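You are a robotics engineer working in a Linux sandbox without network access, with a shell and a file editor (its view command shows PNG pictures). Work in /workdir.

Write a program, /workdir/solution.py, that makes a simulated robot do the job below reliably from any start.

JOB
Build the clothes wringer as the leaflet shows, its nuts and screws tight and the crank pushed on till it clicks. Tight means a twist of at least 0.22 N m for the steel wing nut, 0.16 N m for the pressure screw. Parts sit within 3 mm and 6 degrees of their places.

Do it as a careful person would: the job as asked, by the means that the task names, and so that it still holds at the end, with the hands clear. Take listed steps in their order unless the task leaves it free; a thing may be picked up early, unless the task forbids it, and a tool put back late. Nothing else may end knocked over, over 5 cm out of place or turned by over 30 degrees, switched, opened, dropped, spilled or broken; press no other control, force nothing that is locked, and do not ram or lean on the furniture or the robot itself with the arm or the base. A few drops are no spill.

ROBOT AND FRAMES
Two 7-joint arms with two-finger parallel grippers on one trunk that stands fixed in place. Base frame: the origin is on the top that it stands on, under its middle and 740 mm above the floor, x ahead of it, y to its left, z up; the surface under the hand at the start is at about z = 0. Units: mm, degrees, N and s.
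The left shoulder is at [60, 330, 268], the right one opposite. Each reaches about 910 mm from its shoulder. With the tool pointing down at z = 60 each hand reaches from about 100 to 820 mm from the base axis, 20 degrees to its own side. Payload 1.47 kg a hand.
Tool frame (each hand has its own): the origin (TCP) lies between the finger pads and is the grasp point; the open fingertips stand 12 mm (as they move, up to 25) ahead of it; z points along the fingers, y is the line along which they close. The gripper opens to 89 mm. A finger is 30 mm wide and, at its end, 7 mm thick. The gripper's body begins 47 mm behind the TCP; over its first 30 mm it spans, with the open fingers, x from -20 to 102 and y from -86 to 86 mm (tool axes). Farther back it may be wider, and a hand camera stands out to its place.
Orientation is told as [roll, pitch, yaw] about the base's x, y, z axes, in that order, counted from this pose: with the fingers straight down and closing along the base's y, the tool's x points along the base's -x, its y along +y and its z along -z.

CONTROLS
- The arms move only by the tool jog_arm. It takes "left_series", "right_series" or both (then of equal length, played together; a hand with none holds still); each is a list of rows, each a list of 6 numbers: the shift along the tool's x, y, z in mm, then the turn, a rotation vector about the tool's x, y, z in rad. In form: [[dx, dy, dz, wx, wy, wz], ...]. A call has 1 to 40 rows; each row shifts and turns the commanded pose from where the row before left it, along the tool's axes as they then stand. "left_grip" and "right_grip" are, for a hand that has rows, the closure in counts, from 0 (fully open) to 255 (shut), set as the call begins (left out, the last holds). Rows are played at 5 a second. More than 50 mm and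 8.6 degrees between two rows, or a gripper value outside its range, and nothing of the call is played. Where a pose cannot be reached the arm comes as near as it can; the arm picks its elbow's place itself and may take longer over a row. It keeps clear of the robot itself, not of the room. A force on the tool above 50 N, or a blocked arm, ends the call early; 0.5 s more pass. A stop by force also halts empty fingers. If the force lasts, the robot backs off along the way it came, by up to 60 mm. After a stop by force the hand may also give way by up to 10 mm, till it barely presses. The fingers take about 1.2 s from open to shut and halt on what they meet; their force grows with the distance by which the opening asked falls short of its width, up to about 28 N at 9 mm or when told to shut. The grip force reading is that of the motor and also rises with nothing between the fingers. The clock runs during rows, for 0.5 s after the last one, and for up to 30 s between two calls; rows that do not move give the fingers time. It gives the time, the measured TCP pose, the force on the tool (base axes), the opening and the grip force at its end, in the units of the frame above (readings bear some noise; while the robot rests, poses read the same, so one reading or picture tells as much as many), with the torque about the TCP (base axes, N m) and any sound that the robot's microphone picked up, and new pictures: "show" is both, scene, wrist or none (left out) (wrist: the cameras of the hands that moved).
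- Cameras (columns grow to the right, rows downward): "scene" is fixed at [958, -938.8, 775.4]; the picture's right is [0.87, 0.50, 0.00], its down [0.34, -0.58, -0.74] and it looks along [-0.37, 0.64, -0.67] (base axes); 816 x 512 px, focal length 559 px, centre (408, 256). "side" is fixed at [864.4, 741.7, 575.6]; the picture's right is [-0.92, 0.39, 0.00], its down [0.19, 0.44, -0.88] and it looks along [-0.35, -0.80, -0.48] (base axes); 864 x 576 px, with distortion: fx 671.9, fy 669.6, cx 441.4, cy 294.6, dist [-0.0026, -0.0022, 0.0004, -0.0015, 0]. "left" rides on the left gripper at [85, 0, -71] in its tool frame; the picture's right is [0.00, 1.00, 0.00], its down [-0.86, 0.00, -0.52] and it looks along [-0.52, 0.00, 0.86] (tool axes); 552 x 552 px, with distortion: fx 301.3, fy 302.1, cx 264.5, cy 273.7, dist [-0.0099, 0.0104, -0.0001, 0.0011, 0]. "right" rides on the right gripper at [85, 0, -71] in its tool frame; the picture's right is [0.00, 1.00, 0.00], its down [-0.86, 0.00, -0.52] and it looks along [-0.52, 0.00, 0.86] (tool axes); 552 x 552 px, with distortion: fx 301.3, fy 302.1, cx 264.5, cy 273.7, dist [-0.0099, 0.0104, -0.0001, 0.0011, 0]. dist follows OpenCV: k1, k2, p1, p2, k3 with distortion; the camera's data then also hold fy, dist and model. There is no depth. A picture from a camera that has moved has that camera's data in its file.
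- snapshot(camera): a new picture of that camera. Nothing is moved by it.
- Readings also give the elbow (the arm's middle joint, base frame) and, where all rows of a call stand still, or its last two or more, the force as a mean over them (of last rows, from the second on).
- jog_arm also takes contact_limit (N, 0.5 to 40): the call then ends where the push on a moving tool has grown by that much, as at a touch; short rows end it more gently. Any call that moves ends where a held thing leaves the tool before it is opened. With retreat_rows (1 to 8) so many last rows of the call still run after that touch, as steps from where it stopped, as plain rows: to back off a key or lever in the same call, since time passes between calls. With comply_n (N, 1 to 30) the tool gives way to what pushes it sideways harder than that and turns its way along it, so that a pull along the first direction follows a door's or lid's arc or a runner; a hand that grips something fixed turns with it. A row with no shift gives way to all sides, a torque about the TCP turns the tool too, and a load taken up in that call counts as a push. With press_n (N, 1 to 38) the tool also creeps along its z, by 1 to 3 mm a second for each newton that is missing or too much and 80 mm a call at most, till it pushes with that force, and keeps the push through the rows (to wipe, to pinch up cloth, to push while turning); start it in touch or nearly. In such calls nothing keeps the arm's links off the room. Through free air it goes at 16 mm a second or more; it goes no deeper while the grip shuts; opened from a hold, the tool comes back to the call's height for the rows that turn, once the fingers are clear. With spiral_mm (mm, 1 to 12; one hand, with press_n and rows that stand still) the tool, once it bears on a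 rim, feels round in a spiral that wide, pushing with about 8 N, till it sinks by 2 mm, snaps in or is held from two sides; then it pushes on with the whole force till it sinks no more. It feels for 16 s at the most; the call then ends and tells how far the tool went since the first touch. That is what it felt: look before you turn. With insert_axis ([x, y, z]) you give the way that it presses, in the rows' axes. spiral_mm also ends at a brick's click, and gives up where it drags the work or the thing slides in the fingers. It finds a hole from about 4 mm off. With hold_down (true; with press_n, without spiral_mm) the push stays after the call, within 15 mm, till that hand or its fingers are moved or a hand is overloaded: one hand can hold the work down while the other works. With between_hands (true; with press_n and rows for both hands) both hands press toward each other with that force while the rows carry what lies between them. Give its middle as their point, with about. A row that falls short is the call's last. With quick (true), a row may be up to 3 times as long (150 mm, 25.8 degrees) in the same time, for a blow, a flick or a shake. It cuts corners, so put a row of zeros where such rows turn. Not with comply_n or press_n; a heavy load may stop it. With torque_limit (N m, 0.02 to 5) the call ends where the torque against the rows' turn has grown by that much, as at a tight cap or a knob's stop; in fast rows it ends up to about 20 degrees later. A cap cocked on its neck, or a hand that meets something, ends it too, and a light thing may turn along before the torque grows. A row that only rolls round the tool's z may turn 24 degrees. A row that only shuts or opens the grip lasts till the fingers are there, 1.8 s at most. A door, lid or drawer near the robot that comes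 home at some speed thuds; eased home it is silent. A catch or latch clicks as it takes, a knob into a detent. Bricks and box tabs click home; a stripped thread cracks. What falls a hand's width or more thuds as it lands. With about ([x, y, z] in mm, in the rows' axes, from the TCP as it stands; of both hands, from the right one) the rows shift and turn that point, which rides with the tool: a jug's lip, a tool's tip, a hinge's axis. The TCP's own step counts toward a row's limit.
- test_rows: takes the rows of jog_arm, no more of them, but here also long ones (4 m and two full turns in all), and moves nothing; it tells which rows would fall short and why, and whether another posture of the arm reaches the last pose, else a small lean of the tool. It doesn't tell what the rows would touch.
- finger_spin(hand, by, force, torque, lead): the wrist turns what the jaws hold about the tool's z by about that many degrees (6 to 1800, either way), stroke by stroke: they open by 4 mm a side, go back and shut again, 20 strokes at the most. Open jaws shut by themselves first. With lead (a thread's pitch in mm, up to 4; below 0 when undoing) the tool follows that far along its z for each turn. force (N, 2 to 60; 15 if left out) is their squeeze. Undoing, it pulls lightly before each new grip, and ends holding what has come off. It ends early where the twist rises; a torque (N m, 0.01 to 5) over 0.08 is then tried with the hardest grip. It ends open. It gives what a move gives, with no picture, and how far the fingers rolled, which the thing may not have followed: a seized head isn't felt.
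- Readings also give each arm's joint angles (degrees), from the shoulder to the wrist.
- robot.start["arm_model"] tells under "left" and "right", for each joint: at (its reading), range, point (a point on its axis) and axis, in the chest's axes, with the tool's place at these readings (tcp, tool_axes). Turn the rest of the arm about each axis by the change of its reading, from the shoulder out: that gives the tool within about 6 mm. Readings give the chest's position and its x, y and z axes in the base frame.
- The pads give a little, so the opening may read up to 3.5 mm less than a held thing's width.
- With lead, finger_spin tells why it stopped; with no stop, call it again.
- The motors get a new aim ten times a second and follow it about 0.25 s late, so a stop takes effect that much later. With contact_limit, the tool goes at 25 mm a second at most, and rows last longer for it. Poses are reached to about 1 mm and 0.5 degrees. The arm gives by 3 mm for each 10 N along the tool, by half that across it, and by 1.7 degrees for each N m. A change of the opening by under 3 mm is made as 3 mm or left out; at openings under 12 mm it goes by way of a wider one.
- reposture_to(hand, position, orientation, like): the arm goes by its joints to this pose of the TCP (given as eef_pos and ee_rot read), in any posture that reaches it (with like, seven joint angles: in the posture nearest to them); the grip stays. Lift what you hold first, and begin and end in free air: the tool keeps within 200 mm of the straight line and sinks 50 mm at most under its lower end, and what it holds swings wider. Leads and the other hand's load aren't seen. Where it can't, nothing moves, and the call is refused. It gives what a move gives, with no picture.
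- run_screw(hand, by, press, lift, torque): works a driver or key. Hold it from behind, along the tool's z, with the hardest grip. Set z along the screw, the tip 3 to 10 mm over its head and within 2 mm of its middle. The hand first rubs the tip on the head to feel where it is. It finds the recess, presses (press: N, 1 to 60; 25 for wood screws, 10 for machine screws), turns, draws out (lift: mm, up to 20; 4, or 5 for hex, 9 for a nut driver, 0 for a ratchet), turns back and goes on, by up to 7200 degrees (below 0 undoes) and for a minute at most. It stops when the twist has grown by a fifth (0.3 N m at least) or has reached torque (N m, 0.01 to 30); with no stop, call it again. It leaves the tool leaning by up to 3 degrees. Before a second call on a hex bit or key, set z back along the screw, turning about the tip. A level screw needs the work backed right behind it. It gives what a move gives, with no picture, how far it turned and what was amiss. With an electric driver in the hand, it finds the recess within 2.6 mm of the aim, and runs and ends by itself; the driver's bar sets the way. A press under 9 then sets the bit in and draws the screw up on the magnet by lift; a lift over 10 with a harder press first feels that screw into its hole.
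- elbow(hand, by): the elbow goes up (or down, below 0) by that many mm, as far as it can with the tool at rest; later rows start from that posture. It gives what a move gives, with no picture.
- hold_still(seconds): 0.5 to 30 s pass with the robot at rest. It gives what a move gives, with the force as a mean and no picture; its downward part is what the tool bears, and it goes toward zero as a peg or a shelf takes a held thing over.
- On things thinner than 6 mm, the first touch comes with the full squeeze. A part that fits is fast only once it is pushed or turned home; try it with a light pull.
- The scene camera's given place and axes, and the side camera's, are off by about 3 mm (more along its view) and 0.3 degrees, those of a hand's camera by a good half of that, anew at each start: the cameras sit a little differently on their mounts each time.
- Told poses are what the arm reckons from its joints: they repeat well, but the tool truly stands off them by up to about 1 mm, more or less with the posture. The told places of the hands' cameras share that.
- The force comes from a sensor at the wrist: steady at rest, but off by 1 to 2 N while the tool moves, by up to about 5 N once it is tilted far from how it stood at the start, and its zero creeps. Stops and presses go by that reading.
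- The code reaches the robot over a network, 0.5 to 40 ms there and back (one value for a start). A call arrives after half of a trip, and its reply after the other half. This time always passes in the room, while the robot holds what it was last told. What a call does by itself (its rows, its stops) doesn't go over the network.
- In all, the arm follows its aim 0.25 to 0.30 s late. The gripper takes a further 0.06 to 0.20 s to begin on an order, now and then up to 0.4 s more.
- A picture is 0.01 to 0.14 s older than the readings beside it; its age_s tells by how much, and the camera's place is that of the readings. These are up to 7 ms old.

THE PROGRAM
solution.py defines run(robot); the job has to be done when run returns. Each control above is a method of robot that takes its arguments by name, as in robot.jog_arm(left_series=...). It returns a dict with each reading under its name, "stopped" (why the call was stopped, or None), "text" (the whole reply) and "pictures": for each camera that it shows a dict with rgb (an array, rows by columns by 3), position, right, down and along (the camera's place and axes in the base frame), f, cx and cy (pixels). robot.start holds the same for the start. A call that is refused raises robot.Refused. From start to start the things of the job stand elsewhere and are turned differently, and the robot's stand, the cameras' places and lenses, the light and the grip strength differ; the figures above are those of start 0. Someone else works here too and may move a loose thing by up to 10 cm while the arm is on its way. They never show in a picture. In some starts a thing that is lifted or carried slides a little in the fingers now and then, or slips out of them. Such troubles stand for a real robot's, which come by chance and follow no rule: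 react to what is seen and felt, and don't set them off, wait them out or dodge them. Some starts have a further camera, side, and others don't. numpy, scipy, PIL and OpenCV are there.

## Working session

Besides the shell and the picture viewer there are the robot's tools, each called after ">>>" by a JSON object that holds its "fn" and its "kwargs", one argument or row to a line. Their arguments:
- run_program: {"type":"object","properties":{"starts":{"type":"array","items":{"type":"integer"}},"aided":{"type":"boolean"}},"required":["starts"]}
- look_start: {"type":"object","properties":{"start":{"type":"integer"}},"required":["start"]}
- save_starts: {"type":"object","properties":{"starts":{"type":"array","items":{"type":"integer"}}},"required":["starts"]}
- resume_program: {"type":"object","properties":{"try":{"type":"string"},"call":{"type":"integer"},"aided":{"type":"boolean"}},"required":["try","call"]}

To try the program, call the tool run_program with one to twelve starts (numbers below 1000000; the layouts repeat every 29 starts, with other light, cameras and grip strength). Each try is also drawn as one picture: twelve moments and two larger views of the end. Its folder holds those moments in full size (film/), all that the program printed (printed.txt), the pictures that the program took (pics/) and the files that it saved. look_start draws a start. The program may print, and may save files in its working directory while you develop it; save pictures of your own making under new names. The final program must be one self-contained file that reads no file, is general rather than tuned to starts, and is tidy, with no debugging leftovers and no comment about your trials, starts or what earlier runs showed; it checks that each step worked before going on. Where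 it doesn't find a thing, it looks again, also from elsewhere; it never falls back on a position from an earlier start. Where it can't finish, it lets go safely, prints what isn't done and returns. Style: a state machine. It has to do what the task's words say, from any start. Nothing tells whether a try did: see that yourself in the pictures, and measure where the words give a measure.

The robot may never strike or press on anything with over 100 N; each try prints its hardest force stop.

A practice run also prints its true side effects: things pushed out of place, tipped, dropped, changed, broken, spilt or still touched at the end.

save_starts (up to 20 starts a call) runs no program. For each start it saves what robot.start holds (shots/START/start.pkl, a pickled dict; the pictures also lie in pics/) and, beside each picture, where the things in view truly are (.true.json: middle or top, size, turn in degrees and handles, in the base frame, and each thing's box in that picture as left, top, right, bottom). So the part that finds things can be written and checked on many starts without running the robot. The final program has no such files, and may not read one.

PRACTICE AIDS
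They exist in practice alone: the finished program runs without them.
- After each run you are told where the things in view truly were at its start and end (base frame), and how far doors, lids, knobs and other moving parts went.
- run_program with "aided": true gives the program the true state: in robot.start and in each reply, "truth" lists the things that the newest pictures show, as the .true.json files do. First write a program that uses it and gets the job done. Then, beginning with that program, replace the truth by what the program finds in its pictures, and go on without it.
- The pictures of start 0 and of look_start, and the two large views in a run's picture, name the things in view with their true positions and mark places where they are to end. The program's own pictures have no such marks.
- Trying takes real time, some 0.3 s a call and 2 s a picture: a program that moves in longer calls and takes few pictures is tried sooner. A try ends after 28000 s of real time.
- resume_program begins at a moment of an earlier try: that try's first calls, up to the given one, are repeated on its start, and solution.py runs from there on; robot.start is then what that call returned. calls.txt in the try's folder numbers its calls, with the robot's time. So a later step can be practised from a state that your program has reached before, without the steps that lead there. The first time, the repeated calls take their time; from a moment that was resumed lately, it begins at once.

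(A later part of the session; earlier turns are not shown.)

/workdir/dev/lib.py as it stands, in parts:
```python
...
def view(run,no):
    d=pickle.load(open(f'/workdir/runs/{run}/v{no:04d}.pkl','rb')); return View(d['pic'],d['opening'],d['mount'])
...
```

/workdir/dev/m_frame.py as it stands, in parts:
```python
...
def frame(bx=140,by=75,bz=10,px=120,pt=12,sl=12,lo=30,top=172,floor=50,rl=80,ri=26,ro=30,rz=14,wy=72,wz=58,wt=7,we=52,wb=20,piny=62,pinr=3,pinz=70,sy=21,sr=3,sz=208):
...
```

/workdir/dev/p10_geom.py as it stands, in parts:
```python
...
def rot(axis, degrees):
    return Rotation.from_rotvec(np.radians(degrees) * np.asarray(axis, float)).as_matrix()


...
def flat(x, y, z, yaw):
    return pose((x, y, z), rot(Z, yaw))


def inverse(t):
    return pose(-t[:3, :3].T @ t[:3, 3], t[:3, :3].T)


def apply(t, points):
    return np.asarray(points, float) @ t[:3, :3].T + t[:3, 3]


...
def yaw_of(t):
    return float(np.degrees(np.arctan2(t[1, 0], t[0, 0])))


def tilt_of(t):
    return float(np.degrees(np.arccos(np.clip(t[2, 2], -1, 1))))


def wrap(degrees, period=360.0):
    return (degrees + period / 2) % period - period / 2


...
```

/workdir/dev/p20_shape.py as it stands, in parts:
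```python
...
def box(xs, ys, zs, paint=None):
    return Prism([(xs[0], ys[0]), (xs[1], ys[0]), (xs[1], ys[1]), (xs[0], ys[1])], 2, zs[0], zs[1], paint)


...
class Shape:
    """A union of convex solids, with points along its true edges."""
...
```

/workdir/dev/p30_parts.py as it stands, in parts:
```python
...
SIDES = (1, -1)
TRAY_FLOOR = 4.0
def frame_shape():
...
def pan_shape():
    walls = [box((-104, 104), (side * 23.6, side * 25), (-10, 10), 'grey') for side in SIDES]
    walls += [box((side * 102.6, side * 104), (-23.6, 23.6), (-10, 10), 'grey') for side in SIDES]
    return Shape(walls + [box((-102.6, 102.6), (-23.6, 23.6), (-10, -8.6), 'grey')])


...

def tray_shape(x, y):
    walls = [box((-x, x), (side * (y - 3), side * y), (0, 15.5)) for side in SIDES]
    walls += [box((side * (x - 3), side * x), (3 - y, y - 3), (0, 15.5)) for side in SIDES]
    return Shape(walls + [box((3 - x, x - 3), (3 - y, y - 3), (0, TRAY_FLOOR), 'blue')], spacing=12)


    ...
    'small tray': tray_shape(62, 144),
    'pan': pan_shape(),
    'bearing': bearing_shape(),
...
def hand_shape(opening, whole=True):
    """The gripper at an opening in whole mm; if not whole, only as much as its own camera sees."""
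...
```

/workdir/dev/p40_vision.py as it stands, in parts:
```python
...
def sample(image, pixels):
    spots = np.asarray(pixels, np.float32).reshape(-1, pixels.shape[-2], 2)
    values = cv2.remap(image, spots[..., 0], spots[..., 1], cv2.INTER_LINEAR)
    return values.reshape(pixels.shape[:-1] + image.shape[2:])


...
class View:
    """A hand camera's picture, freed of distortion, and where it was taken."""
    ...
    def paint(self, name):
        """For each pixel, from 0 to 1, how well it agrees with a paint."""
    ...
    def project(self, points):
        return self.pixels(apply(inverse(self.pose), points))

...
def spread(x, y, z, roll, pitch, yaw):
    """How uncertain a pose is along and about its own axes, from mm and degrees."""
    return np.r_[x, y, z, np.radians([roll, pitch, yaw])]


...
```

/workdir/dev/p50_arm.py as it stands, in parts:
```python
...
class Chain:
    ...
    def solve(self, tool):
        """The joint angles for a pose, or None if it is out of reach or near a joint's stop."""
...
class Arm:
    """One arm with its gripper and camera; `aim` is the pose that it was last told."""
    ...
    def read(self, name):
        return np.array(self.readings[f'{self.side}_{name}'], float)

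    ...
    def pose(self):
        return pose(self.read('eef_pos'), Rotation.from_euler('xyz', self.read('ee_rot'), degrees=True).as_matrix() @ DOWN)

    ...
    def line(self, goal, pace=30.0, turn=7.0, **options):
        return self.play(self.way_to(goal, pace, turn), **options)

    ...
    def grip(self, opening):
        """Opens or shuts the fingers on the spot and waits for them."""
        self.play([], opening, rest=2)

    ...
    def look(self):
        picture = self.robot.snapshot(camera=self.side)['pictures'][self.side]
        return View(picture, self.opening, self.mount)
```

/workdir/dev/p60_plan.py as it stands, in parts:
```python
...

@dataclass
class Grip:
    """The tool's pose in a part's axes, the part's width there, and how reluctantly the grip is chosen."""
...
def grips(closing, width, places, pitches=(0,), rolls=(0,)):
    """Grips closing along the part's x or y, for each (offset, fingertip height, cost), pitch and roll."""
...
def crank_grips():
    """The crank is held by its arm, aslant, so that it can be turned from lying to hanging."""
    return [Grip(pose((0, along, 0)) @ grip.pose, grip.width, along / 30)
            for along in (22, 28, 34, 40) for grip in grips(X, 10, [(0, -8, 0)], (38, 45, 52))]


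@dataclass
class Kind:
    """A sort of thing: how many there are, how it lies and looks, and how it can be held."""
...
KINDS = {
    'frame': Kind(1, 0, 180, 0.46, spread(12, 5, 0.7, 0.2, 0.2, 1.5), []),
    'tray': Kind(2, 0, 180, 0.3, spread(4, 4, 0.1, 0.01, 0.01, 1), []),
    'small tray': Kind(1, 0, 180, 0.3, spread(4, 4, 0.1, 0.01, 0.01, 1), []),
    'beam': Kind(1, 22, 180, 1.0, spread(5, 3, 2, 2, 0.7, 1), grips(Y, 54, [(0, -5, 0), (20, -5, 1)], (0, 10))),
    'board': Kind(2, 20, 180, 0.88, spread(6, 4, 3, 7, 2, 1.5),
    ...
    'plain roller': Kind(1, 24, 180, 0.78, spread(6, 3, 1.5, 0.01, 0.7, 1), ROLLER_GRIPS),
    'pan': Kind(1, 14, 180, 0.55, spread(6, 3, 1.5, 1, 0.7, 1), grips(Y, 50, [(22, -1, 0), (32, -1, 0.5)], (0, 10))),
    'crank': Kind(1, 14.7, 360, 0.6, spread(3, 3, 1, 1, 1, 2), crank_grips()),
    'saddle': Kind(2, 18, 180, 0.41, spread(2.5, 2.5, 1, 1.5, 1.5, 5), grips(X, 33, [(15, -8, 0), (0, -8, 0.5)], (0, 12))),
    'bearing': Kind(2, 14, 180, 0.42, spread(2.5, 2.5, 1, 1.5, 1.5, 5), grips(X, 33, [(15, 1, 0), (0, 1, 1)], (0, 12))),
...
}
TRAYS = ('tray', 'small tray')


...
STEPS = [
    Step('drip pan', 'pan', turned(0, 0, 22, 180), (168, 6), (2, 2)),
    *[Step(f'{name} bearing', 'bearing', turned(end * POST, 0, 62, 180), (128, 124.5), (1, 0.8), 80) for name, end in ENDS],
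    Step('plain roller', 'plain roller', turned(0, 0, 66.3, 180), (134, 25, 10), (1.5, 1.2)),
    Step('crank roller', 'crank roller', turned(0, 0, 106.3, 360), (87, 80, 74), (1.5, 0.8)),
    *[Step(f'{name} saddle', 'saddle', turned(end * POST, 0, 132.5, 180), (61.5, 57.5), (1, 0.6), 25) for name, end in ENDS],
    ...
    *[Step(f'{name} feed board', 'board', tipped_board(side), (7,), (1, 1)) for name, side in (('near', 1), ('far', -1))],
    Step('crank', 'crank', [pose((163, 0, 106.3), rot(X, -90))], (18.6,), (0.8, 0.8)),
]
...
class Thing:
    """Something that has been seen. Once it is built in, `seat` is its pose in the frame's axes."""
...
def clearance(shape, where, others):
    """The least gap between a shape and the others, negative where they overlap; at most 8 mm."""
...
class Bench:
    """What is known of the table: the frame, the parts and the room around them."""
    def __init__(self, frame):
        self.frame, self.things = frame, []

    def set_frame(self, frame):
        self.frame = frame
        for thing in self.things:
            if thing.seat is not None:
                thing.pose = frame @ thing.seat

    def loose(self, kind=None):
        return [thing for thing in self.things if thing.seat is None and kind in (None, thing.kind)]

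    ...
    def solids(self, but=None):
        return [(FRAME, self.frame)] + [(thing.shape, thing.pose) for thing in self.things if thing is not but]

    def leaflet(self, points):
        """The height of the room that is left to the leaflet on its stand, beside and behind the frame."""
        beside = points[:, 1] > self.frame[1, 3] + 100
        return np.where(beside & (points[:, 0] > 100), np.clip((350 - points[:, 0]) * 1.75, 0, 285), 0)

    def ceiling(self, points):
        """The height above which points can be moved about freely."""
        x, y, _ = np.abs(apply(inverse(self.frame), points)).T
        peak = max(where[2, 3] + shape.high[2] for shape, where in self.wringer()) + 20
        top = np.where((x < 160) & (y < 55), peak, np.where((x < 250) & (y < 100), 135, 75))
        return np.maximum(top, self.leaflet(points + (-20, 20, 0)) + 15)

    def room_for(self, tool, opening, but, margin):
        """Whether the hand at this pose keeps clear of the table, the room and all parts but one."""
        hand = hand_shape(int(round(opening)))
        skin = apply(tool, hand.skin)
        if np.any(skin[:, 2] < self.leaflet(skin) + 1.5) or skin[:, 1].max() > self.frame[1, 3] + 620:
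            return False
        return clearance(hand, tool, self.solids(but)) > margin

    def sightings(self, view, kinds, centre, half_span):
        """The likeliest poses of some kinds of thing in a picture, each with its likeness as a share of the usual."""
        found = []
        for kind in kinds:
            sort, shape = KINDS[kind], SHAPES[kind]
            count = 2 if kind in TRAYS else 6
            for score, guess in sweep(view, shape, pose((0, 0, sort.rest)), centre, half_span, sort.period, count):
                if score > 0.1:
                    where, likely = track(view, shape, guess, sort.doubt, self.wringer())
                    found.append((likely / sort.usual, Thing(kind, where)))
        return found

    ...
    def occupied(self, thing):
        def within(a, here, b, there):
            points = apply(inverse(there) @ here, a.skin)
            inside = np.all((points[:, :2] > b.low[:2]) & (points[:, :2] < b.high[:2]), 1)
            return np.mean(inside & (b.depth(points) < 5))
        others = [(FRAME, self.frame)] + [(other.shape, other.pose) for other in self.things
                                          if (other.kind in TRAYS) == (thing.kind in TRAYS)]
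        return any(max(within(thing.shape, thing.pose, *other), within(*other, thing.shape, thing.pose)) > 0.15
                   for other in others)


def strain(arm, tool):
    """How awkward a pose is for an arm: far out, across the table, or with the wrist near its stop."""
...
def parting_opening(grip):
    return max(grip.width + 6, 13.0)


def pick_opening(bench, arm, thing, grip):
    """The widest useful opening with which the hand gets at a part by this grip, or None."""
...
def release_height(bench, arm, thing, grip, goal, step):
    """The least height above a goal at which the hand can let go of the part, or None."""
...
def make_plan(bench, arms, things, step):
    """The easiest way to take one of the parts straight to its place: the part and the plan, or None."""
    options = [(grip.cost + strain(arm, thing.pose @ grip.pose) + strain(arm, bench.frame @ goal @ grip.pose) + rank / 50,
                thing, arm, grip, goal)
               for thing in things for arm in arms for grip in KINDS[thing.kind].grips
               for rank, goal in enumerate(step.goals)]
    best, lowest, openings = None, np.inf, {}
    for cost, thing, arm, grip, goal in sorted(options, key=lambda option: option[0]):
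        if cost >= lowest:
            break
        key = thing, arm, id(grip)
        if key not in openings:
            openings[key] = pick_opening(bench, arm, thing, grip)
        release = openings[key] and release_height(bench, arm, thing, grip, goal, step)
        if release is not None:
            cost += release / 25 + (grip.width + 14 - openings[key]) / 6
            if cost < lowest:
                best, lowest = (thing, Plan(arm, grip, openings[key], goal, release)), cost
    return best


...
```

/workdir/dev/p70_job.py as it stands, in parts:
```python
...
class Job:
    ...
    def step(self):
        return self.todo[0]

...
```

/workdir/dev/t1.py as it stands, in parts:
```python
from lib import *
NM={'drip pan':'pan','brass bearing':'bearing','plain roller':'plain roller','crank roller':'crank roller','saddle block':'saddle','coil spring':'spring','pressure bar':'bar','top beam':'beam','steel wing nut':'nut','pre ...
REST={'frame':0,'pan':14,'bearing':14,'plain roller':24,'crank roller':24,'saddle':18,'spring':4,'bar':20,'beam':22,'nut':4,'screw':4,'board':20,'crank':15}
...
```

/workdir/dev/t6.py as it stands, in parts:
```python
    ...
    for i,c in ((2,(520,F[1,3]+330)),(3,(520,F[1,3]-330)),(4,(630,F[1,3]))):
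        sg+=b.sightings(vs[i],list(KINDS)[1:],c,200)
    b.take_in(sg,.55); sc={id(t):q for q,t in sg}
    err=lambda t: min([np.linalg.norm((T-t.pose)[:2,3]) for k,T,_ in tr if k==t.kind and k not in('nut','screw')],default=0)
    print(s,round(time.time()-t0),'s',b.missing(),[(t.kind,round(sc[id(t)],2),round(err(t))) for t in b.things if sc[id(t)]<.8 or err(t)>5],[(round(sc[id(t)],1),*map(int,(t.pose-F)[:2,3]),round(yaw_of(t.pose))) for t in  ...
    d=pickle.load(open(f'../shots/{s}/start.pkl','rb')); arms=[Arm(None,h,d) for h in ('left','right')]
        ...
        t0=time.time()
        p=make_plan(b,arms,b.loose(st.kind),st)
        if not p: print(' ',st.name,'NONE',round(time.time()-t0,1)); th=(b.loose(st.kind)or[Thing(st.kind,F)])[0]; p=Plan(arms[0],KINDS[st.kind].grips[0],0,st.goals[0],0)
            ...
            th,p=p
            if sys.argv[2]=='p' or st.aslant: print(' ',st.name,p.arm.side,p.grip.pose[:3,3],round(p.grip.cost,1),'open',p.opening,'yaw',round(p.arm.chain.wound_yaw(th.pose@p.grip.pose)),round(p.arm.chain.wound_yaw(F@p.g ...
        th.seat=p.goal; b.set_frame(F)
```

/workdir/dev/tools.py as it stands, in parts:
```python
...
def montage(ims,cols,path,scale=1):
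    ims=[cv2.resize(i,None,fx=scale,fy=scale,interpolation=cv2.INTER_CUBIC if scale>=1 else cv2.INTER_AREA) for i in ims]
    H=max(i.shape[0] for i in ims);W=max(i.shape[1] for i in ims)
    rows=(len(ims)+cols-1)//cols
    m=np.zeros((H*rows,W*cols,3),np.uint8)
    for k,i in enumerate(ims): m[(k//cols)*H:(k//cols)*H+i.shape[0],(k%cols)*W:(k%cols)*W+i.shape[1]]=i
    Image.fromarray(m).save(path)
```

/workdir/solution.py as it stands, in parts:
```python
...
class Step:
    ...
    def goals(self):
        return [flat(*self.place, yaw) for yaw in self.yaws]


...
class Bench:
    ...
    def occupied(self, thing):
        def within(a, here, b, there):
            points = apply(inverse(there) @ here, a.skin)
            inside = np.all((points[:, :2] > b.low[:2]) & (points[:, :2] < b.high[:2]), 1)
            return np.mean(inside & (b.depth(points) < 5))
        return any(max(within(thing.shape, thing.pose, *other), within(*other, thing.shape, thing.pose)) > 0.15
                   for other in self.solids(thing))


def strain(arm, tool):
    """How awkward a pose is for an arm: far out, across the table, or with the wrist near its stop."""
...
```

View /workdir/pics/m.png

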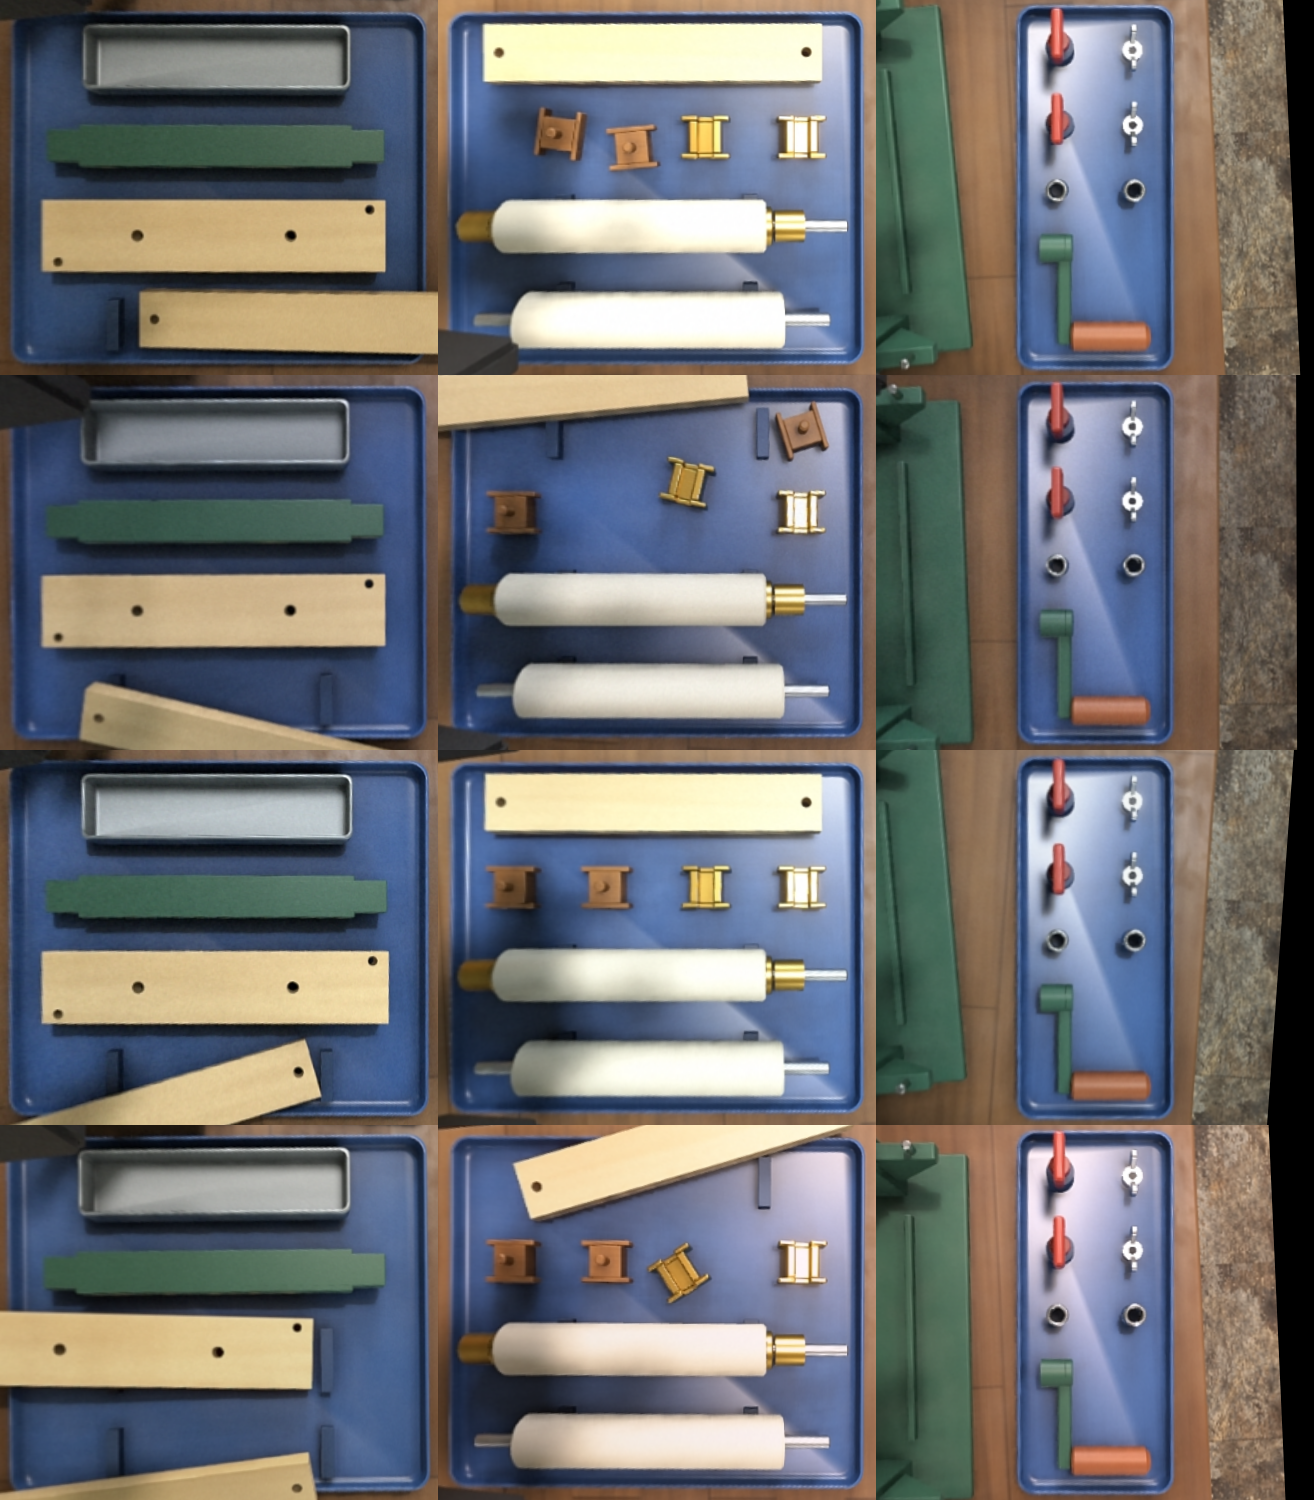

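```bash
cd /workdir/dev; python - <<'E'
s=open('p30_parts.py').read()
a=s.index("def tray_shape"); b=s.index("    'pan': pan_shape()")
s=s[:a]+'''def tray_shape(x, y, ribs=()):
    walls = [box((-x, x), (side * (y - 4.5), side * y), (0, 15.5)) for side in SIDES]
    walls += [box((side * (x - 4.5), side * x), (-y, y), (0, 15.5)) for side in SIDES]
    return Shape(walls + [box((-x, x), (-y, y), (0, TRAY_FLOOR)), *ribs])


FRAME = frame_shape()
LARGE_TRAY = tray_shape(165, 140, [box((end * 80, end * 88), (87, 129), (0, 14)) for end in SIDES])
SMALL_TRAY = tray_shape(62, 144.5)
SHAPES = {
    'frame': FRAME,
'''+s[b:]
open('p30_parts.py','w').write(s)
s=open('p60_plan.py').read()
s=s.replace('''    'tray': Kind(2, 0, 180, 0.3, spread(4, 4, 0.1, 0.01, 0.01, 1), []),
    'small tray': Kind(1, 0, 180, 0.3, spread(4, 4, 0.1, 0.01, 0.01, 1), []),
''','').replace("TRAYS = ('tray', 'small tray')\n","")
s=s.replace("self.frame, self.things = frame, []","self.frame, self.things, self.trays = frame, [], {}")
s=s.replace('''        return [(FRAME, self.frame)] + [(thing.shape, thing.pose) for thing in self.things if thing is not but]
''','''        return [(FRAME, self.frame)] + [(thing.shape, thing.pose) for thing in self.things if thing is not but]

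    def add_tray(self, view, side, centre):
        """Fits a tray to the blue in a picture: a large one on either side, the small one ahead."""
        axis, shape = np.arange(-230.0, 231), LARGE_TRAY if side else SMALL_TRAY
        ground = np.dstack([*np.meshgrid(centre[0] + axis, centre[1] + axis), np.full((461, 461), 14.0)])
        blue, brush = (sample(view.paint('blue'), view.project(ground)) > 0.5).astype(np.uint8), np.ones((3, 3))
        blue = cv2.morphologyEx(cv2.morphologyEx(blue, cv2.MORPH_CLOSE, brush), cv2.MORPH_OPEN, brush)
        for outline in cv2.findContours(blue, cv2.RETR_EXTERNAL, cv2.CHAIN_APPROX_SIMPLE)[0]:
            middle, size, yaw = cv2.minAreaRect(outline)
            if np.allclose(sorted(size), sorted(2 * shape.high[:2]), atol=20):
                self.trays[side] = flat(*(np.add(centre, middle) - 230), 0, wrap(yaw, 90) + 180 * (side < 0))
''')
s=s.replace("return clearance(hand, tool, self.solids(but)) > margin",'''trays = [(LARGE_TRAY if side else SMALL_TRAY, where) for side, where in self.trays.items()]
        return clearance(hand, tool, self.solids(but) + trays) > margin''')
s=s.replace('''            count = 2 if kind in TRAYS else 6
''','').replace("half_span, sort.period, count)","half_span, sort.period, 6)")
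a=s.index("        others = [(FRAME, self.frame)] + [(other.shape"); b=s.index("        return any(max(within")
s=s[:a]+s[b:]
s=s.replace("                   for other in others)\n\n\ndef strain","                   for other in self.solids(thing))\n\n\ndef strain")
s=s.replace("grips(Y, 50, [(22, -1, 0), (32, -1, 0.5)], (0, 10))","grips(Y, 50, [(22, -1, 0), (22, 3, 1)], (0, 10))")
s=s.replace("grips(X, 33, [(15, -8, 0), (0, -8, 0.5)], (0, 12))","\n                   grips(X, 33, [(15, -8, 0), (0, -8, 0.5)], (0, 12)) + grips(X, 8, [(0, 3, 2)]) + grips(Y, 8, [(0, 3, 2)])").replace("5), \n","5),\n")
open('p60_plan.py','w').write(s)
s=open('t6.py').read()
s=s.replace("        sg+=b.sightings","        b.add_tray(vs[i],{2:1,3:-1,4:0}[i],c); sg+=b.sightings").replace(",[(round(sc[id(t)],1),*map(int,(t.pose-F)[:2,3]),round(yaw_of(t.pose))) for t in b.things if t.kind in TRAYS])",",len(b.trays))")
s=s.replace("        p=make_plan(","        if st.aslant: pickle.dump(([(t.kind,t.pose,t.seat) for t in b.things],b.trays,F),open(f'/tmp/bench{s}_{st.name.split()[0]}.pkl','wb'))\n        p=make_plan(")
s=s.replace(" or st.aslant: print"," or st.kind=='crank' or p.grip.cost>.6: print")
open('t6.py','w').write(s)
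E
(python t6.py 1,5,6,7,10 q) > /tmp/a.txt 2>&1 & python t6.py 14,15,22,23 q > /tmp/b.txt 2>&1; wait; cat /tmp/a.txt /tmp/b.txt
cat > t9.py <<'E'
from t1 import *
import sys
def bench(s,n):
    th,tr,F=pickle.load(open(f'/tmp/bench{s}_{n}.pkl','rb')); b=Bench(F); b.trays=tr; b.things=[Thing(*t) for t in th]
    d=pickle.load(open(f'../shots/{s}/start.pkl','rb')); return b,[Arm(None,h,d) for h in ('left','right')]
def who(b,tool,op,but):
    h=hand_shape(int(round(op))); sk=apply(tool,h.skin)
    o=[('leaf',round((sk[:,2]-b.leaflet(sk)).min(),1))]+[(n,round(clearance(h,tool,[x]),1)) for n,x in [('frame',(FRAME,b.frame))]+[(t.kind,(t.shape,t.pose)) for t in b.things if t is not but]+[('tray',(LARGE_TRAY if k else SMALL_TRAY,w)) for k,w in b.trays.items()]]
    return [(n,float(c)) for n,c in o if c<3]
if __name__=='__main__':
    s,n=sys.argv[1:3]; b,arms=bench(s,n); st=[x for x in STEPS if x.name.startswith(n)][-1]; th=b.loose(st.kind)[0]; print(th.pose[:3,3],yaw_of(th.pose),b.frame[:3,3])
    for g in KINDS[st.kind].grips[:int(sys.argv[3])]:
      for goal in st.goals[-2:]:
        tl=b.frame@goal@g.pose
        if tl[2,2]<-.5: print(g.pose[:3,3],g.pose[:3,0],[pick_opening(b,a,th,g) for a in arms],who(b,th.pose@g.pose,g.width+6,th),'|',[a.chain.solve(tl) is not None for a in arms],[release_height(b,a,th,g,goal,st) for a in arms],who(b,tl,parting_opening(g),th))
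E
python t9.py 1 crank 24
```

```text
1 7 s [] [] 3
  drip pan right [-22.     0.    25.58] 1.0 open 64.0 yaw 180 267 lean 0 rel 0.0 0.2
  top beam left [-3.81  0.   19.29] 0.8 open 68.0 yaw 180 87 lean 10 rel 0.0 0.0
  crank NONE 0.5
5 7 s [] [] 3
  drip pan right [-22.     0.    25.58] 1.0 open 64.0 yaw 183 268 lean 0 rel 0.0 0.4
  left saddle right [  0.   -20.08  19.13] 1.0 open 47.0 yaw 69 178 lean 12 rel 0.0 0.3
  crank NONE 0.5
6 7 s [] [] 3
  drip pan right [-22.     0.    25.58] 1.0 open 64.0 yaw 184 261 lean 0 rel 0.0 0.1
  top beam right [-3.81  0.   19.29] 0.8 open 68.0 yaw 184 261 lean 10 rel 0.0 0.0
  near feed board NONE 0.3
  crank NONE 0.4
7 7 s [] [] 3
  drip pan left [-22.     0.    25.58] 1.0 open 64.0 yaw 180 92 lean 0 rel 0.0 0.1
  left saddle NONE 0.6
  far feed board NONE 0.1
  crank NONE 0.4
10 6 s [] [] 3
  drip pan right [-22.     0.    25.58] 1.0 open 64.0 yaw 181 268 lean 0 rel 0.0 0.1
  crank NONE 0.5
14 7 s [] [] 3
  crank NONE 0.5
15 7 s ['nut'] [('board', 0.78, 2)] 3
  drip pan right [-22.     0.    25.58] 1.0 open 64.0 yaw 180 278 lean 0 rel 0.0 0.1
  top beam right [-3.81  0.   19.29] 0.8 open 68.0 yaw 180 278 lean 10 rel 0.0 0.0
  left wing nut NONE 0.0
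  crank NONE 0.5
22 7 s [] [('screw', 0.78, 0)] 3
  drip pan right [-22.     0.    25.58] 1.0 open 64.0 yaw 180 263 lean 0 rel 0.0 0.2
  top beam right [-3.81  0.   19.29] 0.8 open 68.0 yaw 180 263 lean 10 rel 0.0 0.0
  far feed board NONE 0.1
  crank NONE 0.5
23 7 s [] [('spring', 0.99, 293), ('nut', 0.79, 0)] 3
  top beam left [-3.81  0.   19.29] 0.8 open 68.0 yaw 182 89 lean 10 rel 0.0 0.0
  far feed board NONE 0.1
  crank NONE 0.4
[ 606.26 -120.8    15.14] 2.1987457997776376 [ 446. -176.    0.]
[ 0.    6.72 21.1 ] [0.   0.79 0.62] [None, 24.0] [] | [True, True] [None, None] [('leaf', -48.6), ('frame', 0.8), ('crank roller', -1.8)]
[ 0.    6.72 21.1 ] [ 0.   -0.79 -0.62] [None, 24.0] [] | [True, True] [None, None] [('leaf', -48.6), ('frame', 0.8), ('crank roller', -1.8)]
[ 0.    4.45 20.51] [0.   0.71 0.71] [None, 24.0] [] | [True, True] [None, None] [('leaf', -20.6), ('frame', -0.8), ('crank roller', -2.7), ('saddle', 1.4)]
[ 0.    4.45 20.51] [ 0.   -0.71 -0.71] [None, None] [('leaf', -0.5), ('tray', -2.0)] | [True, True] [None, None] [('frame', -0.8), ('crank roller', -2.7), ('saddle', 1.4)]
[ 0.    2.45 19.49] [0.   0.62 0.79] [None, 24.0] [] | [True, True] [None, None] [('leaf', 0.7), ('frame', -2.4), ('crank roller', -3.2), ('saddle', -1.5)]
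[ 0.    2.45 19.49] [ 0.   -0.62 -0.79] [None, None] [('leaf', -16.3), ('tray', -1.6)] | [True, True] [None, None] [('frame', -2.4), ('crank roller', -3.2), ('saddle', -1.5)]
[ 0.   12.72 21.1 ] [0.   0.79 0.62] [None, 24.0] [] | [False, True] [None, None] [('leaf', -54.6), ('frame', 0.8), ('crank roller', 2.8)]
[ 0.   12.72 21.1 ] [ 0.   -0.79 -0.62] [None, 24.0] [] | [False, True] [None, None] [('leaf', -54.6), ('frame', 0.8), ('crank roller', 2.8)]
[ 0.   10.45 20.51] [0.   0.71 0.71] [None, 24.0] [] | [True, True] [None, None] [('leaf', -26.6), ('frame', -0.8), ('crank roller', 1.7)]
[ 0.   10.45 20.51] [ 0.   -0.71 -0.71] [None, None] [('leaf', -0.5), ('tray', -2.0)] | [True, True] [None, None] [('leaf', 2.9), ('frame', -0.8), ('crank roller', 1.7)]
[ 0.    8.45 19.49] [0.   0.62 0.79] [None, 24.0] [] | [True, True] [None, None] [('leaf', -5.3), ('frame', -2.4), ('crank roller', 0.1), ('saddle', 0.6)]
[ 0.    8.45 19.49] [ 0.   -0.62 -0.79] [None, None] [('leaf', -16.2), ('tray', -1.5)] | [True, True] [None, None] [('frame', -2.4), ('crank roller', 0.1), ('saddle', 0.6)]
```

```bash
cd /workdir/dev; cat > t8.py <<'E'
from t1 import *
from PIL import Image
import json
ims=[]
for s in (0,1,5,6,7,14,15,22,23,3,9,12):
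    d=pickle.load(open(f'../shots/{s}/start.pkl','rb')); p=d['pictures']['scene']
    v=View(p,88,np.eye(4)); tj=json.load(open(glob.glob(f'../shots/{s}/pics/*scene.true.json')[0])); tj=tj if isinstance(tj,list) else tj.get('things',tj)
    f=[t for t in tj if t['name']=='wringer frame'][0]; c=f.get('centre') or f.get('middle')
    im=cv2.resize(v.rgb.astype(np.uint8),None,fx=2.2,fy=2.2,interpolation=cv2.INTER_CUBIC)
    y=c[1]
    for x0 in (300,325,350):
        P=np.array([[x0,y+120,0],[x0,y+520,0]]); uv=(v.project(P)*2.2).astype(int); cv2.line(im,tuple(uv[0]),tuple(uv[1]),(255,0,255),1)
    P=np.array([[325,y+120,0],[175,y+120,267],[175,y+520,267]]); uv=(v.project(P)*2.2).astype(int); cv2.polylines(im,[uv],False,(0,255,255),1)
    m=uv[0]; im=im[max(0,m[1]-330):m[1]+40,max(0,m[0]-170):m[0]+230].copy(); cv2.putText(im,f'{s} {c[0]:.0f} {y:.0f}',(3,14),0,.5,(255,0,0),2); ims.append(im)
montage(ims,4,'/workdir/pics/m.png')
E
python t8.py
```

```text
(no output)
```

View /workdir/pics/m.png

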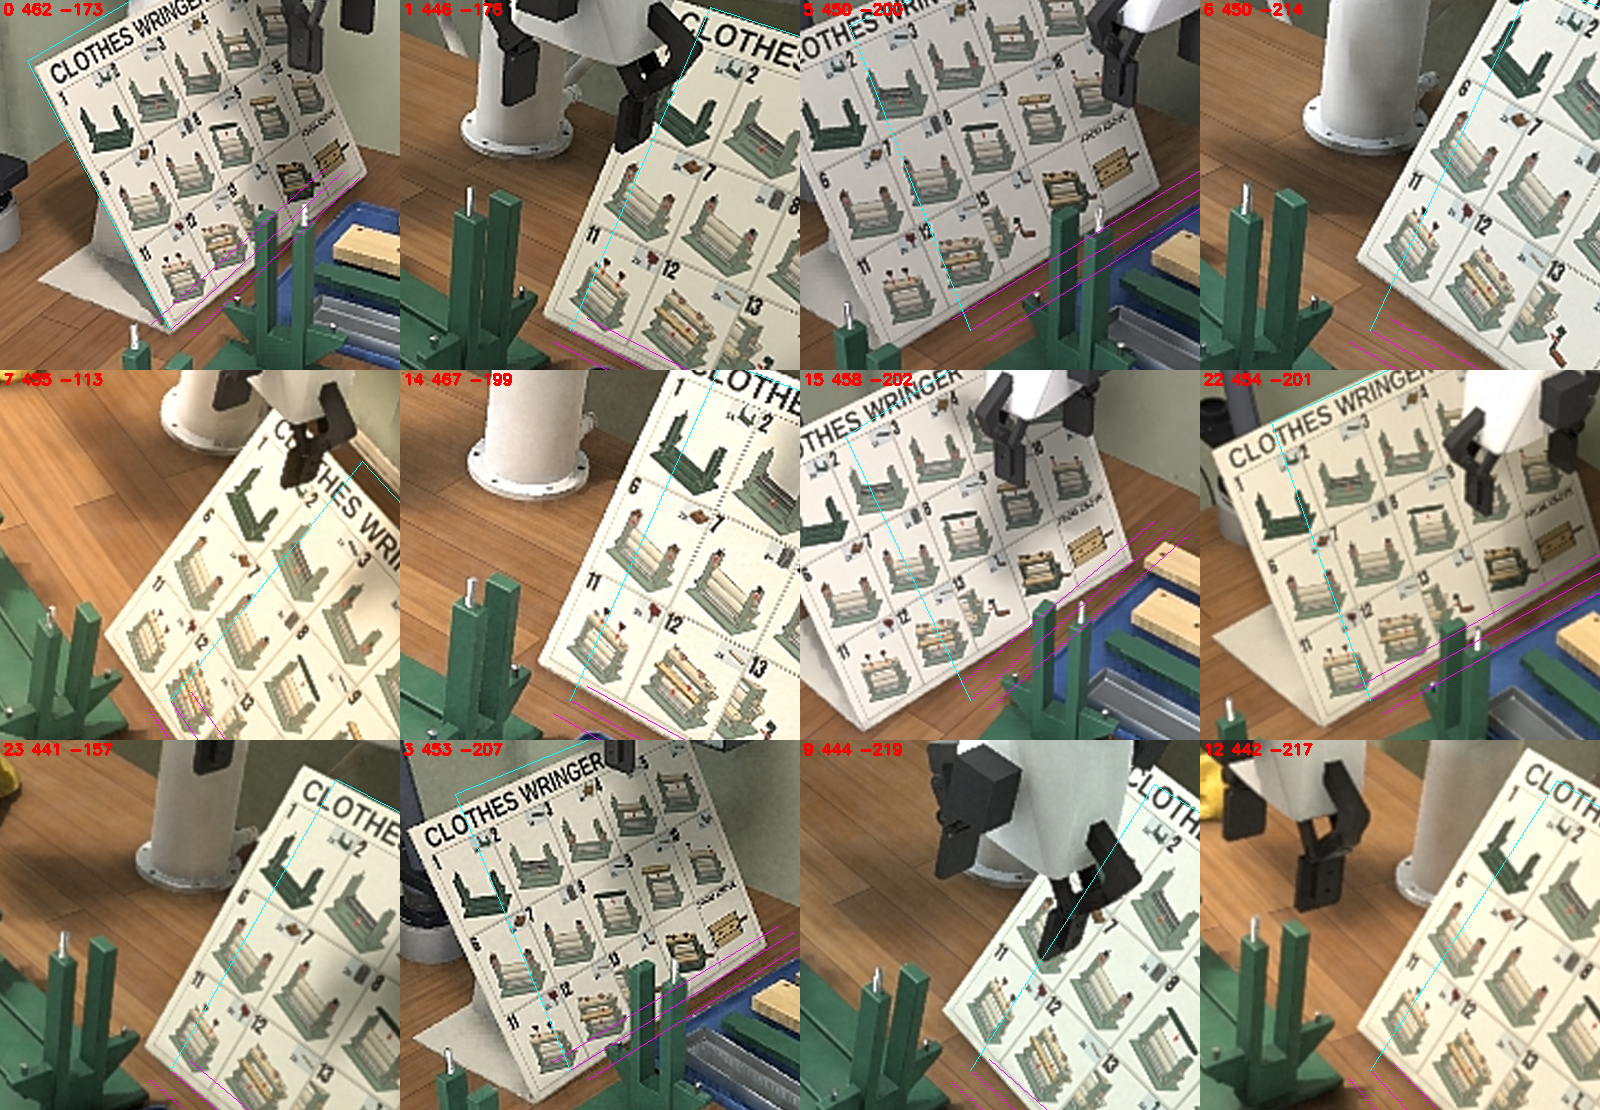

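```bash
cd /workdir/dev; python - <<'E'
s=open('p60_plan.py').read()
a=s.index("        beside = points[:, 1]"); b=s.index("    def ceiling")
s=s[:a]+'''        foot = min(self.frame[0, 3] - 110, 340)
        beside = (points[:, 1] > self.frame[1, 3] - 30) & (points[:, 0] > 90)
        return np.where(beside, np.clip((foot - points[:, 0]) * 1.8, 0, 275), 0)

'''+s[b:]
a=s.index("    return [Grip(pose((0, along, 0))"); b=s.index("@dataclass\nclass Kind")
s=s[:a]+'''    return [Grip(pose((0, along, 0)) @ grip.pose, grip.width, along / 30)
            for along, pitch in ((30, 38), (32, 45), (36, 52), (42, 52)) for grip in grips(X, 10, [(0, -8, 0)], (pitch,))]


'''+s[b:]
s=s.replace("[pose((163, 0, 106.3), rot(X, -90))], (18.6,)","[pose((171, 0, 106.3), rot(X, swing - 90)) for swing in (0, 8, 16, 24)], (10.6,)")
s=s.replace(""" + rank / 50,
                thing, arm, grip, goal)
               for thing in things for arm in arms for grip in KINDS[thing.kind].grips
               for rank, goal in enumerate(step.goals)]""","""
                + tilt_of(inverse(step.goals[0]) @ goal) / 6, thing, arm, grip, goal)
               for thing in things for arm in arms for grip in KINDS[thing.kind].grips for goal in step.goals]""")
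open('p60_plan.py','w').write(s)
E
cat > t10.py <<'E'
from t9 import *
for s in (1,5,6,7,10,14,15,22,23):
  for n in ('near','far','crank'):
    b,arms=bench(s,n); st=[x for x in STEPS if x.name.startswith(n)][-1]
    for t in b.things:
        if t.kind=='board' and t.seat is not None: t.seat=flat(0,np.sign(t.seat[1,3])*53.5,74,0)
    b.set_frame(b.frame); p=make_plan(b,arms,b.loose(st.kind),st)
    if not p: print(s,n,'NONE',end=' | ')
    else: th,p=p; print(s,n,p.arm.side,p.grip.pose[:3,3].round(),p.opening,'lean',round(180-tilt_of(p.goal@p.grip.pose)),round(tilt_of(p.goal)),end=' | ')
  print()
E
python t10.py; python t9.py 22 far 12;  python t9.py 6 near 12
```

```text
1 near NONE | 1 far right [ 0.  5. 18.] 59.6 lean 35 18 | 1 crank right [ 0. 15. 21.] 24.0 lean 44 82 | 
5 near left [ 0. -5. 18.] 59.6 lean 35 18 | 5 far right [ 0.  5. 18.] 59.6 lean 35 18 | 5 crank right [ 0. 15. 21.] 24.0 lean 44 82 | 
6 near NONE | 6 far right [ 0.  5. 18.] 59.6 lean 35 18 | 6 crank right [ 0. 15. 21.] 24.0 lean 44 82 | 
7 near left [ 0.  5. 18.] 59.6 lean 35 18 | 7 far NONE | 7 crank right [ 0. 15. 21.] 24.0 lean 36 74 | 
10 near left [ 0. -5. 18.] 59.6 lean 35 18 | 10 far right [ 0.  5. 18.] 59.6 lean 35 18 | 10 crank right [ 0. 15. 21.] 24.0 lean 44 82 | 
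14 near left [ 0.  5. 18.] 59.6 lean 35 18 | 14 far right [ 0. -5. 18.] 59.6 lean 35 18 | 14 crank right [ 0. 15. 21.] 24.0 lean 44 82 | 
15 near left [ 0. -5. 18.] 59.6 lean 35 18 | 15 far right [ 0.  5. 18.] 59.6 lean 35 18 | 15 crank right [ 0. 15. 21.] 24.0 lean 36 74 | 
22 near left [ 0.  5. 18.] 59.6 lean 35 18 | 22 far NONE | 22 crank right [ 0. 15. 21.] 24.0 lean 44 82 | 
23 near left [ 0. -5. 18.] 59.6 lean 35 18 | 23 far NONE | 23 crank right [ 0. 15. 21.] 24.0 lean 44 82 | 
[ 525.61 -619.73   18.07] -0.4606854289451981 [ 454. -201.    0.]
[ 0.    5.47 17.88] [-1.  0.  0.] [None, None] [('leaf', 0.6), ('tray', -1.9)] | [False, True] [None, None] [('beam', -13.2), ('bar', -7.3), ('crank roller', -7.2)]
[ 0.    5.47 17.88] [-1.  0.  0.] [None, None] [('leaf', 0.6), ('tray', -1.9)] | [False, True] [None, 0.0] []
[ 0.    5.47 17.88] [1. 0. 0.] [None, None] [('leaf', 0.6), ('tray', -1.9)] | [False, True] [None, None] [('beam', -13.2), ('bar', -7.3), ('crank roller', -7.2)]
[ 0.    5.47 17.88] [1. 0. 0.] [None, None] [('leaf', 0.6), ('tray', -1.9)] | [False, True] [None, 0.0] []
[ 0.   -5.47 17.88] [-1.  0.  0.] [None, None] [('tray', -3.3)] | [False, True] [None, 0.0] []
[ 0.   -5.47 17.88] [-1.  0.  0.] [None, None] [('tray', -3.3)] | [False, True] [None, None] [('beam', -13.2), ('bar', -7.3), ('crank roller', -7.2)]
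[ 0.   -5.47 17.88] [1. 0. 0.] [None, None] [('tray', -3.3)] | [False, True] [None, 0.0] []
[ 0.   -5.47 17.88] [1. 0. 0.] [None, None] [('tray', -3.3)] | [False, True] [None, None] [('beam', -13.2), ('bar', -7.3), ('crank roller', -7.2)]
[-20.     5.47  17.88] [-1.  0.  0.] [None, None] [('leaf', 0.8), ('tray', -2.0)] | [False, True] [None, None] [('beam', -13.2), ('bar', -7.3), ('crank roller', -7.2), ('screw', 1.4)]
[-20.     5.47  17.88] [-1.  0.  0.] [None, None] [('leaf', 0.8), ('tray', -2.0)] | [False, True] [None, 0.0] []
[20.    5.47 17.88] [-1.  0.  0.] [None, None] [('leaf', 0.4), ('tray', -1.9)] | [True, True] [None, None] [('beam', -13.2), ('bar', -7.3), ('crank roller', -7.2), ('screw', 1.4)]
[20.    5.47 17.88] [-1.  0.  0.] [None, None] [('leaf', 0.4), ('tray', -1.9)] | [False, True] [None, 0.0] []
[-20.     5.47  17.88] [1. 0. 0.] [None, None] [('leaf', 0.8), ('tray', -2.0)] | [False, True] [None, None] [('beam', -13.2), ('bar', -7.3), ('crank roller', -7.2), ('screw', 1.4)]
[-20.     5.47  17.88] [1. 0. 0.] [None, None] [('leaf', 0.8), ('tray', -2.0)] | [False, True] [None, 0.0] []
[20.    5.47 17.88] [1. 0. 0.] [None, None] [('leaf', 0.4), ('tray', -1.9)] | [True, True] [None, None] [('beam', -13.2), ('bar', -7.3), ('crank roller', -7.2), ('screw', 1.4)]
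[20.    5.47 17.88] [1. 0. 0.] [None, None] [('leaf', 0.4), ('tray', -1.9)] | [False, True] [None, 0.0] []
[-20.    -5.47  17.88] [-1.  0.  0.] [None, None] [('tray', -3.2)] | [False, True] [None, 0.0] []
[-20.    -5.47  17.88] [-1.  0.  0.] [None, None] [('tray', -3.2)] | [True, True] [None, None] [('beam', -13.2), ('bar', -7.3), ('crank roller', -7.2), ('screw', 1.4)]
[20.   -5.47 17.88] [-1.  0.  0.] [None, None] [('tray', -3.4)] | [False, True] [None, 0.0] []
[20.   -5.47 17.88] [-1.  0.  0.] [None, None] [('tray', -3.4)] | [False, True] [None, None] [('beam', -13.2), ('bar', -7.3), ('crank roller', -7.2), ('screw', 1.4)]
[-20.    -5.47  17.88] [1. 0. 0.] [None, None] [('tray', -3.2)] | [False, True] [None, 0.0] []
[-20.    -5.47  17.88] [1. 0. 0.] [None, None] [('tray', -3.2)] | [True, True] [None, None] [('beam', -13.2), ('bar', -7.3), ('crank roller', -7.2), ('screw', 1.4)]
[20.   -5.47 17.88] [1. 0. 0.] [None, None] [('tray', -3.4)] | [False, True] [None, 0.0] []
[20.   -5.47 17.88] [1. 0. 0.] [None, None] [('tray', -3.4)] | [False, True] [None, None] [('beam', -13.2), ('bar', -7.3), ('crank roller', -7.2), ('screw', 1.4)]
[483.74 246.22  25.11] 168.40082977457448 [ 450. -214.    0.]
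[ 0.    5.47 17.88] [-1.  0.  0.] [None, None] [('tray', 0.9)] | [True, False] [0.0, None] []
[ 0.    5.47 17.88] [-1.  0.  0.] [None, None] [('tray', 0.9)] | [True, True] [None, None] [('beam', -13.2), ('bar', -7.3), ('crank roller', -7.2)]
[ 0.    5.47 17.88] [1. 0. 0.] [None, None] [('tray', 0.9)] | [False, True] [None, None] []
[ 0.    5.47 17.88] [1. 0. 0.] [None, None] [('tray', 0.9)] | [True, True] [None, None] [('beam', -13.2), ('bar', -7.3), ('crank roller', -7.2)]
[ 0.   -5.47 17.88] [-1.  0.  0.] [59.6, None] [] | [True, True] [None, None] [('beam', -13.2), ('bar', -7.3), ('crank roller', -7.2)]
[ 0.   -5.47 17.88] [-1.  0.  0.] [59.6, None] [] | [False, True] [None, None] []
[ 0.   -5.47 17.88] [1. 0. 0.] [None, None] [] | [True, True] [None, None] [('beam', -13.2), ('bar', -7.3), ('crank roller', -7.2)]
[ 0.   -5.47 17.88] [1. 0. 0.] [None, None] [] | [True, False] [0.0, None] []
[-20.     5.47  17.88] [-1.  0.  0.] [None, None] [('tray', 0.2)] | [True, False] [None, None] []
[-20.     5.47  17.88] [-1.  0.  0.] [None, None] [('tray', 0.2)] | [True, True] [None, None] [('beam', -13.2), ('bar', -7.3), ('crank roller', -7.2), ('screw', 1.4)]
[20.    5.47 17.88] [-1.  0.  0.] [None, None] [('tray', -3.3)] | [True, False] [0.0, None] []
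[20.    5.47 17.88] [-1.  0.  0.] [None, None] [('tray', -3.3)] | [True, True] [None, None] [('beam', -13.2), ('bar', -7.3), ('crank roller', -7.2), ('screw', 1.4)]
[-20.     5.47  17.88] [1. 0. 0.] [None, None] [('tray', 0.2)] | [False, True] [None, None] []
[-20.     5.47  17.88] [1. 0. 0.] [None, None] [('tray', 0.2)] | [True, True] [None, None] [('beam', -13.2), ('bar', -7.3), ('crank roller', -7.2), ('screw', 1.4)]
[20.    5.47 17.88] [1. 0. 0.] [None, None] [('tray', -3.3)] | [False, True] [None, None] []
[20.    5.47 17.88] [1. 0. 0.] [None, None] [('tray', -3.3)] | [True, True] [None, None] [('beam', -13.2), ('bar', -7.3), ('crank roller', -7.2), ('screw', 1.4)]
[-20.    -5.47  17.88] [-1.  0.  0.] [59.6, None] [] | [True, True] [None, None] [('beam', -13.2), ('bar', -7.3), ('crank roller', -7.2), ('screw', 1.4)]
[-20.    -5.47  17.88] [-1.  0.  0.] [59.6, None] [] | [False, True] [None, None] []
[20.   -5.47 17.88] [-1.  0.  0.] [59.6, None] [] | [True, True] [None, None] [('beam', -13.2), ('bar', -7.3), ('crank roller', -7.2), ('screw', 1.4)]
[20.   -5.47 17.88] [-1.  0.  0.] [59.6, None] [] | [False, True] [None, None] []
[-20.    -5.47  17.88] [1. 0. 0.] [None, None] [] | [True, True] [None, None] [('beam', -13.2), ('bar', -7.3), ('crank roller', -7.2), ('screw', 1.4)]
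[-20.    -5.47  17.88] [1. 0. 0.] [None, None] [] | [True, False] [0.0, None] []
[20.   -5.47 17.88] [1. 0. 0.] [None, None] [] | [True, True] [None, None] [('beam', -13.2), ('bar', -7.3), ('crank roller', -7.2), ('screw', 1.4)]
[20.   -5.47 17.88] [1. 0. 0.] [None, None] [] | [True, False] [None, None] []
```

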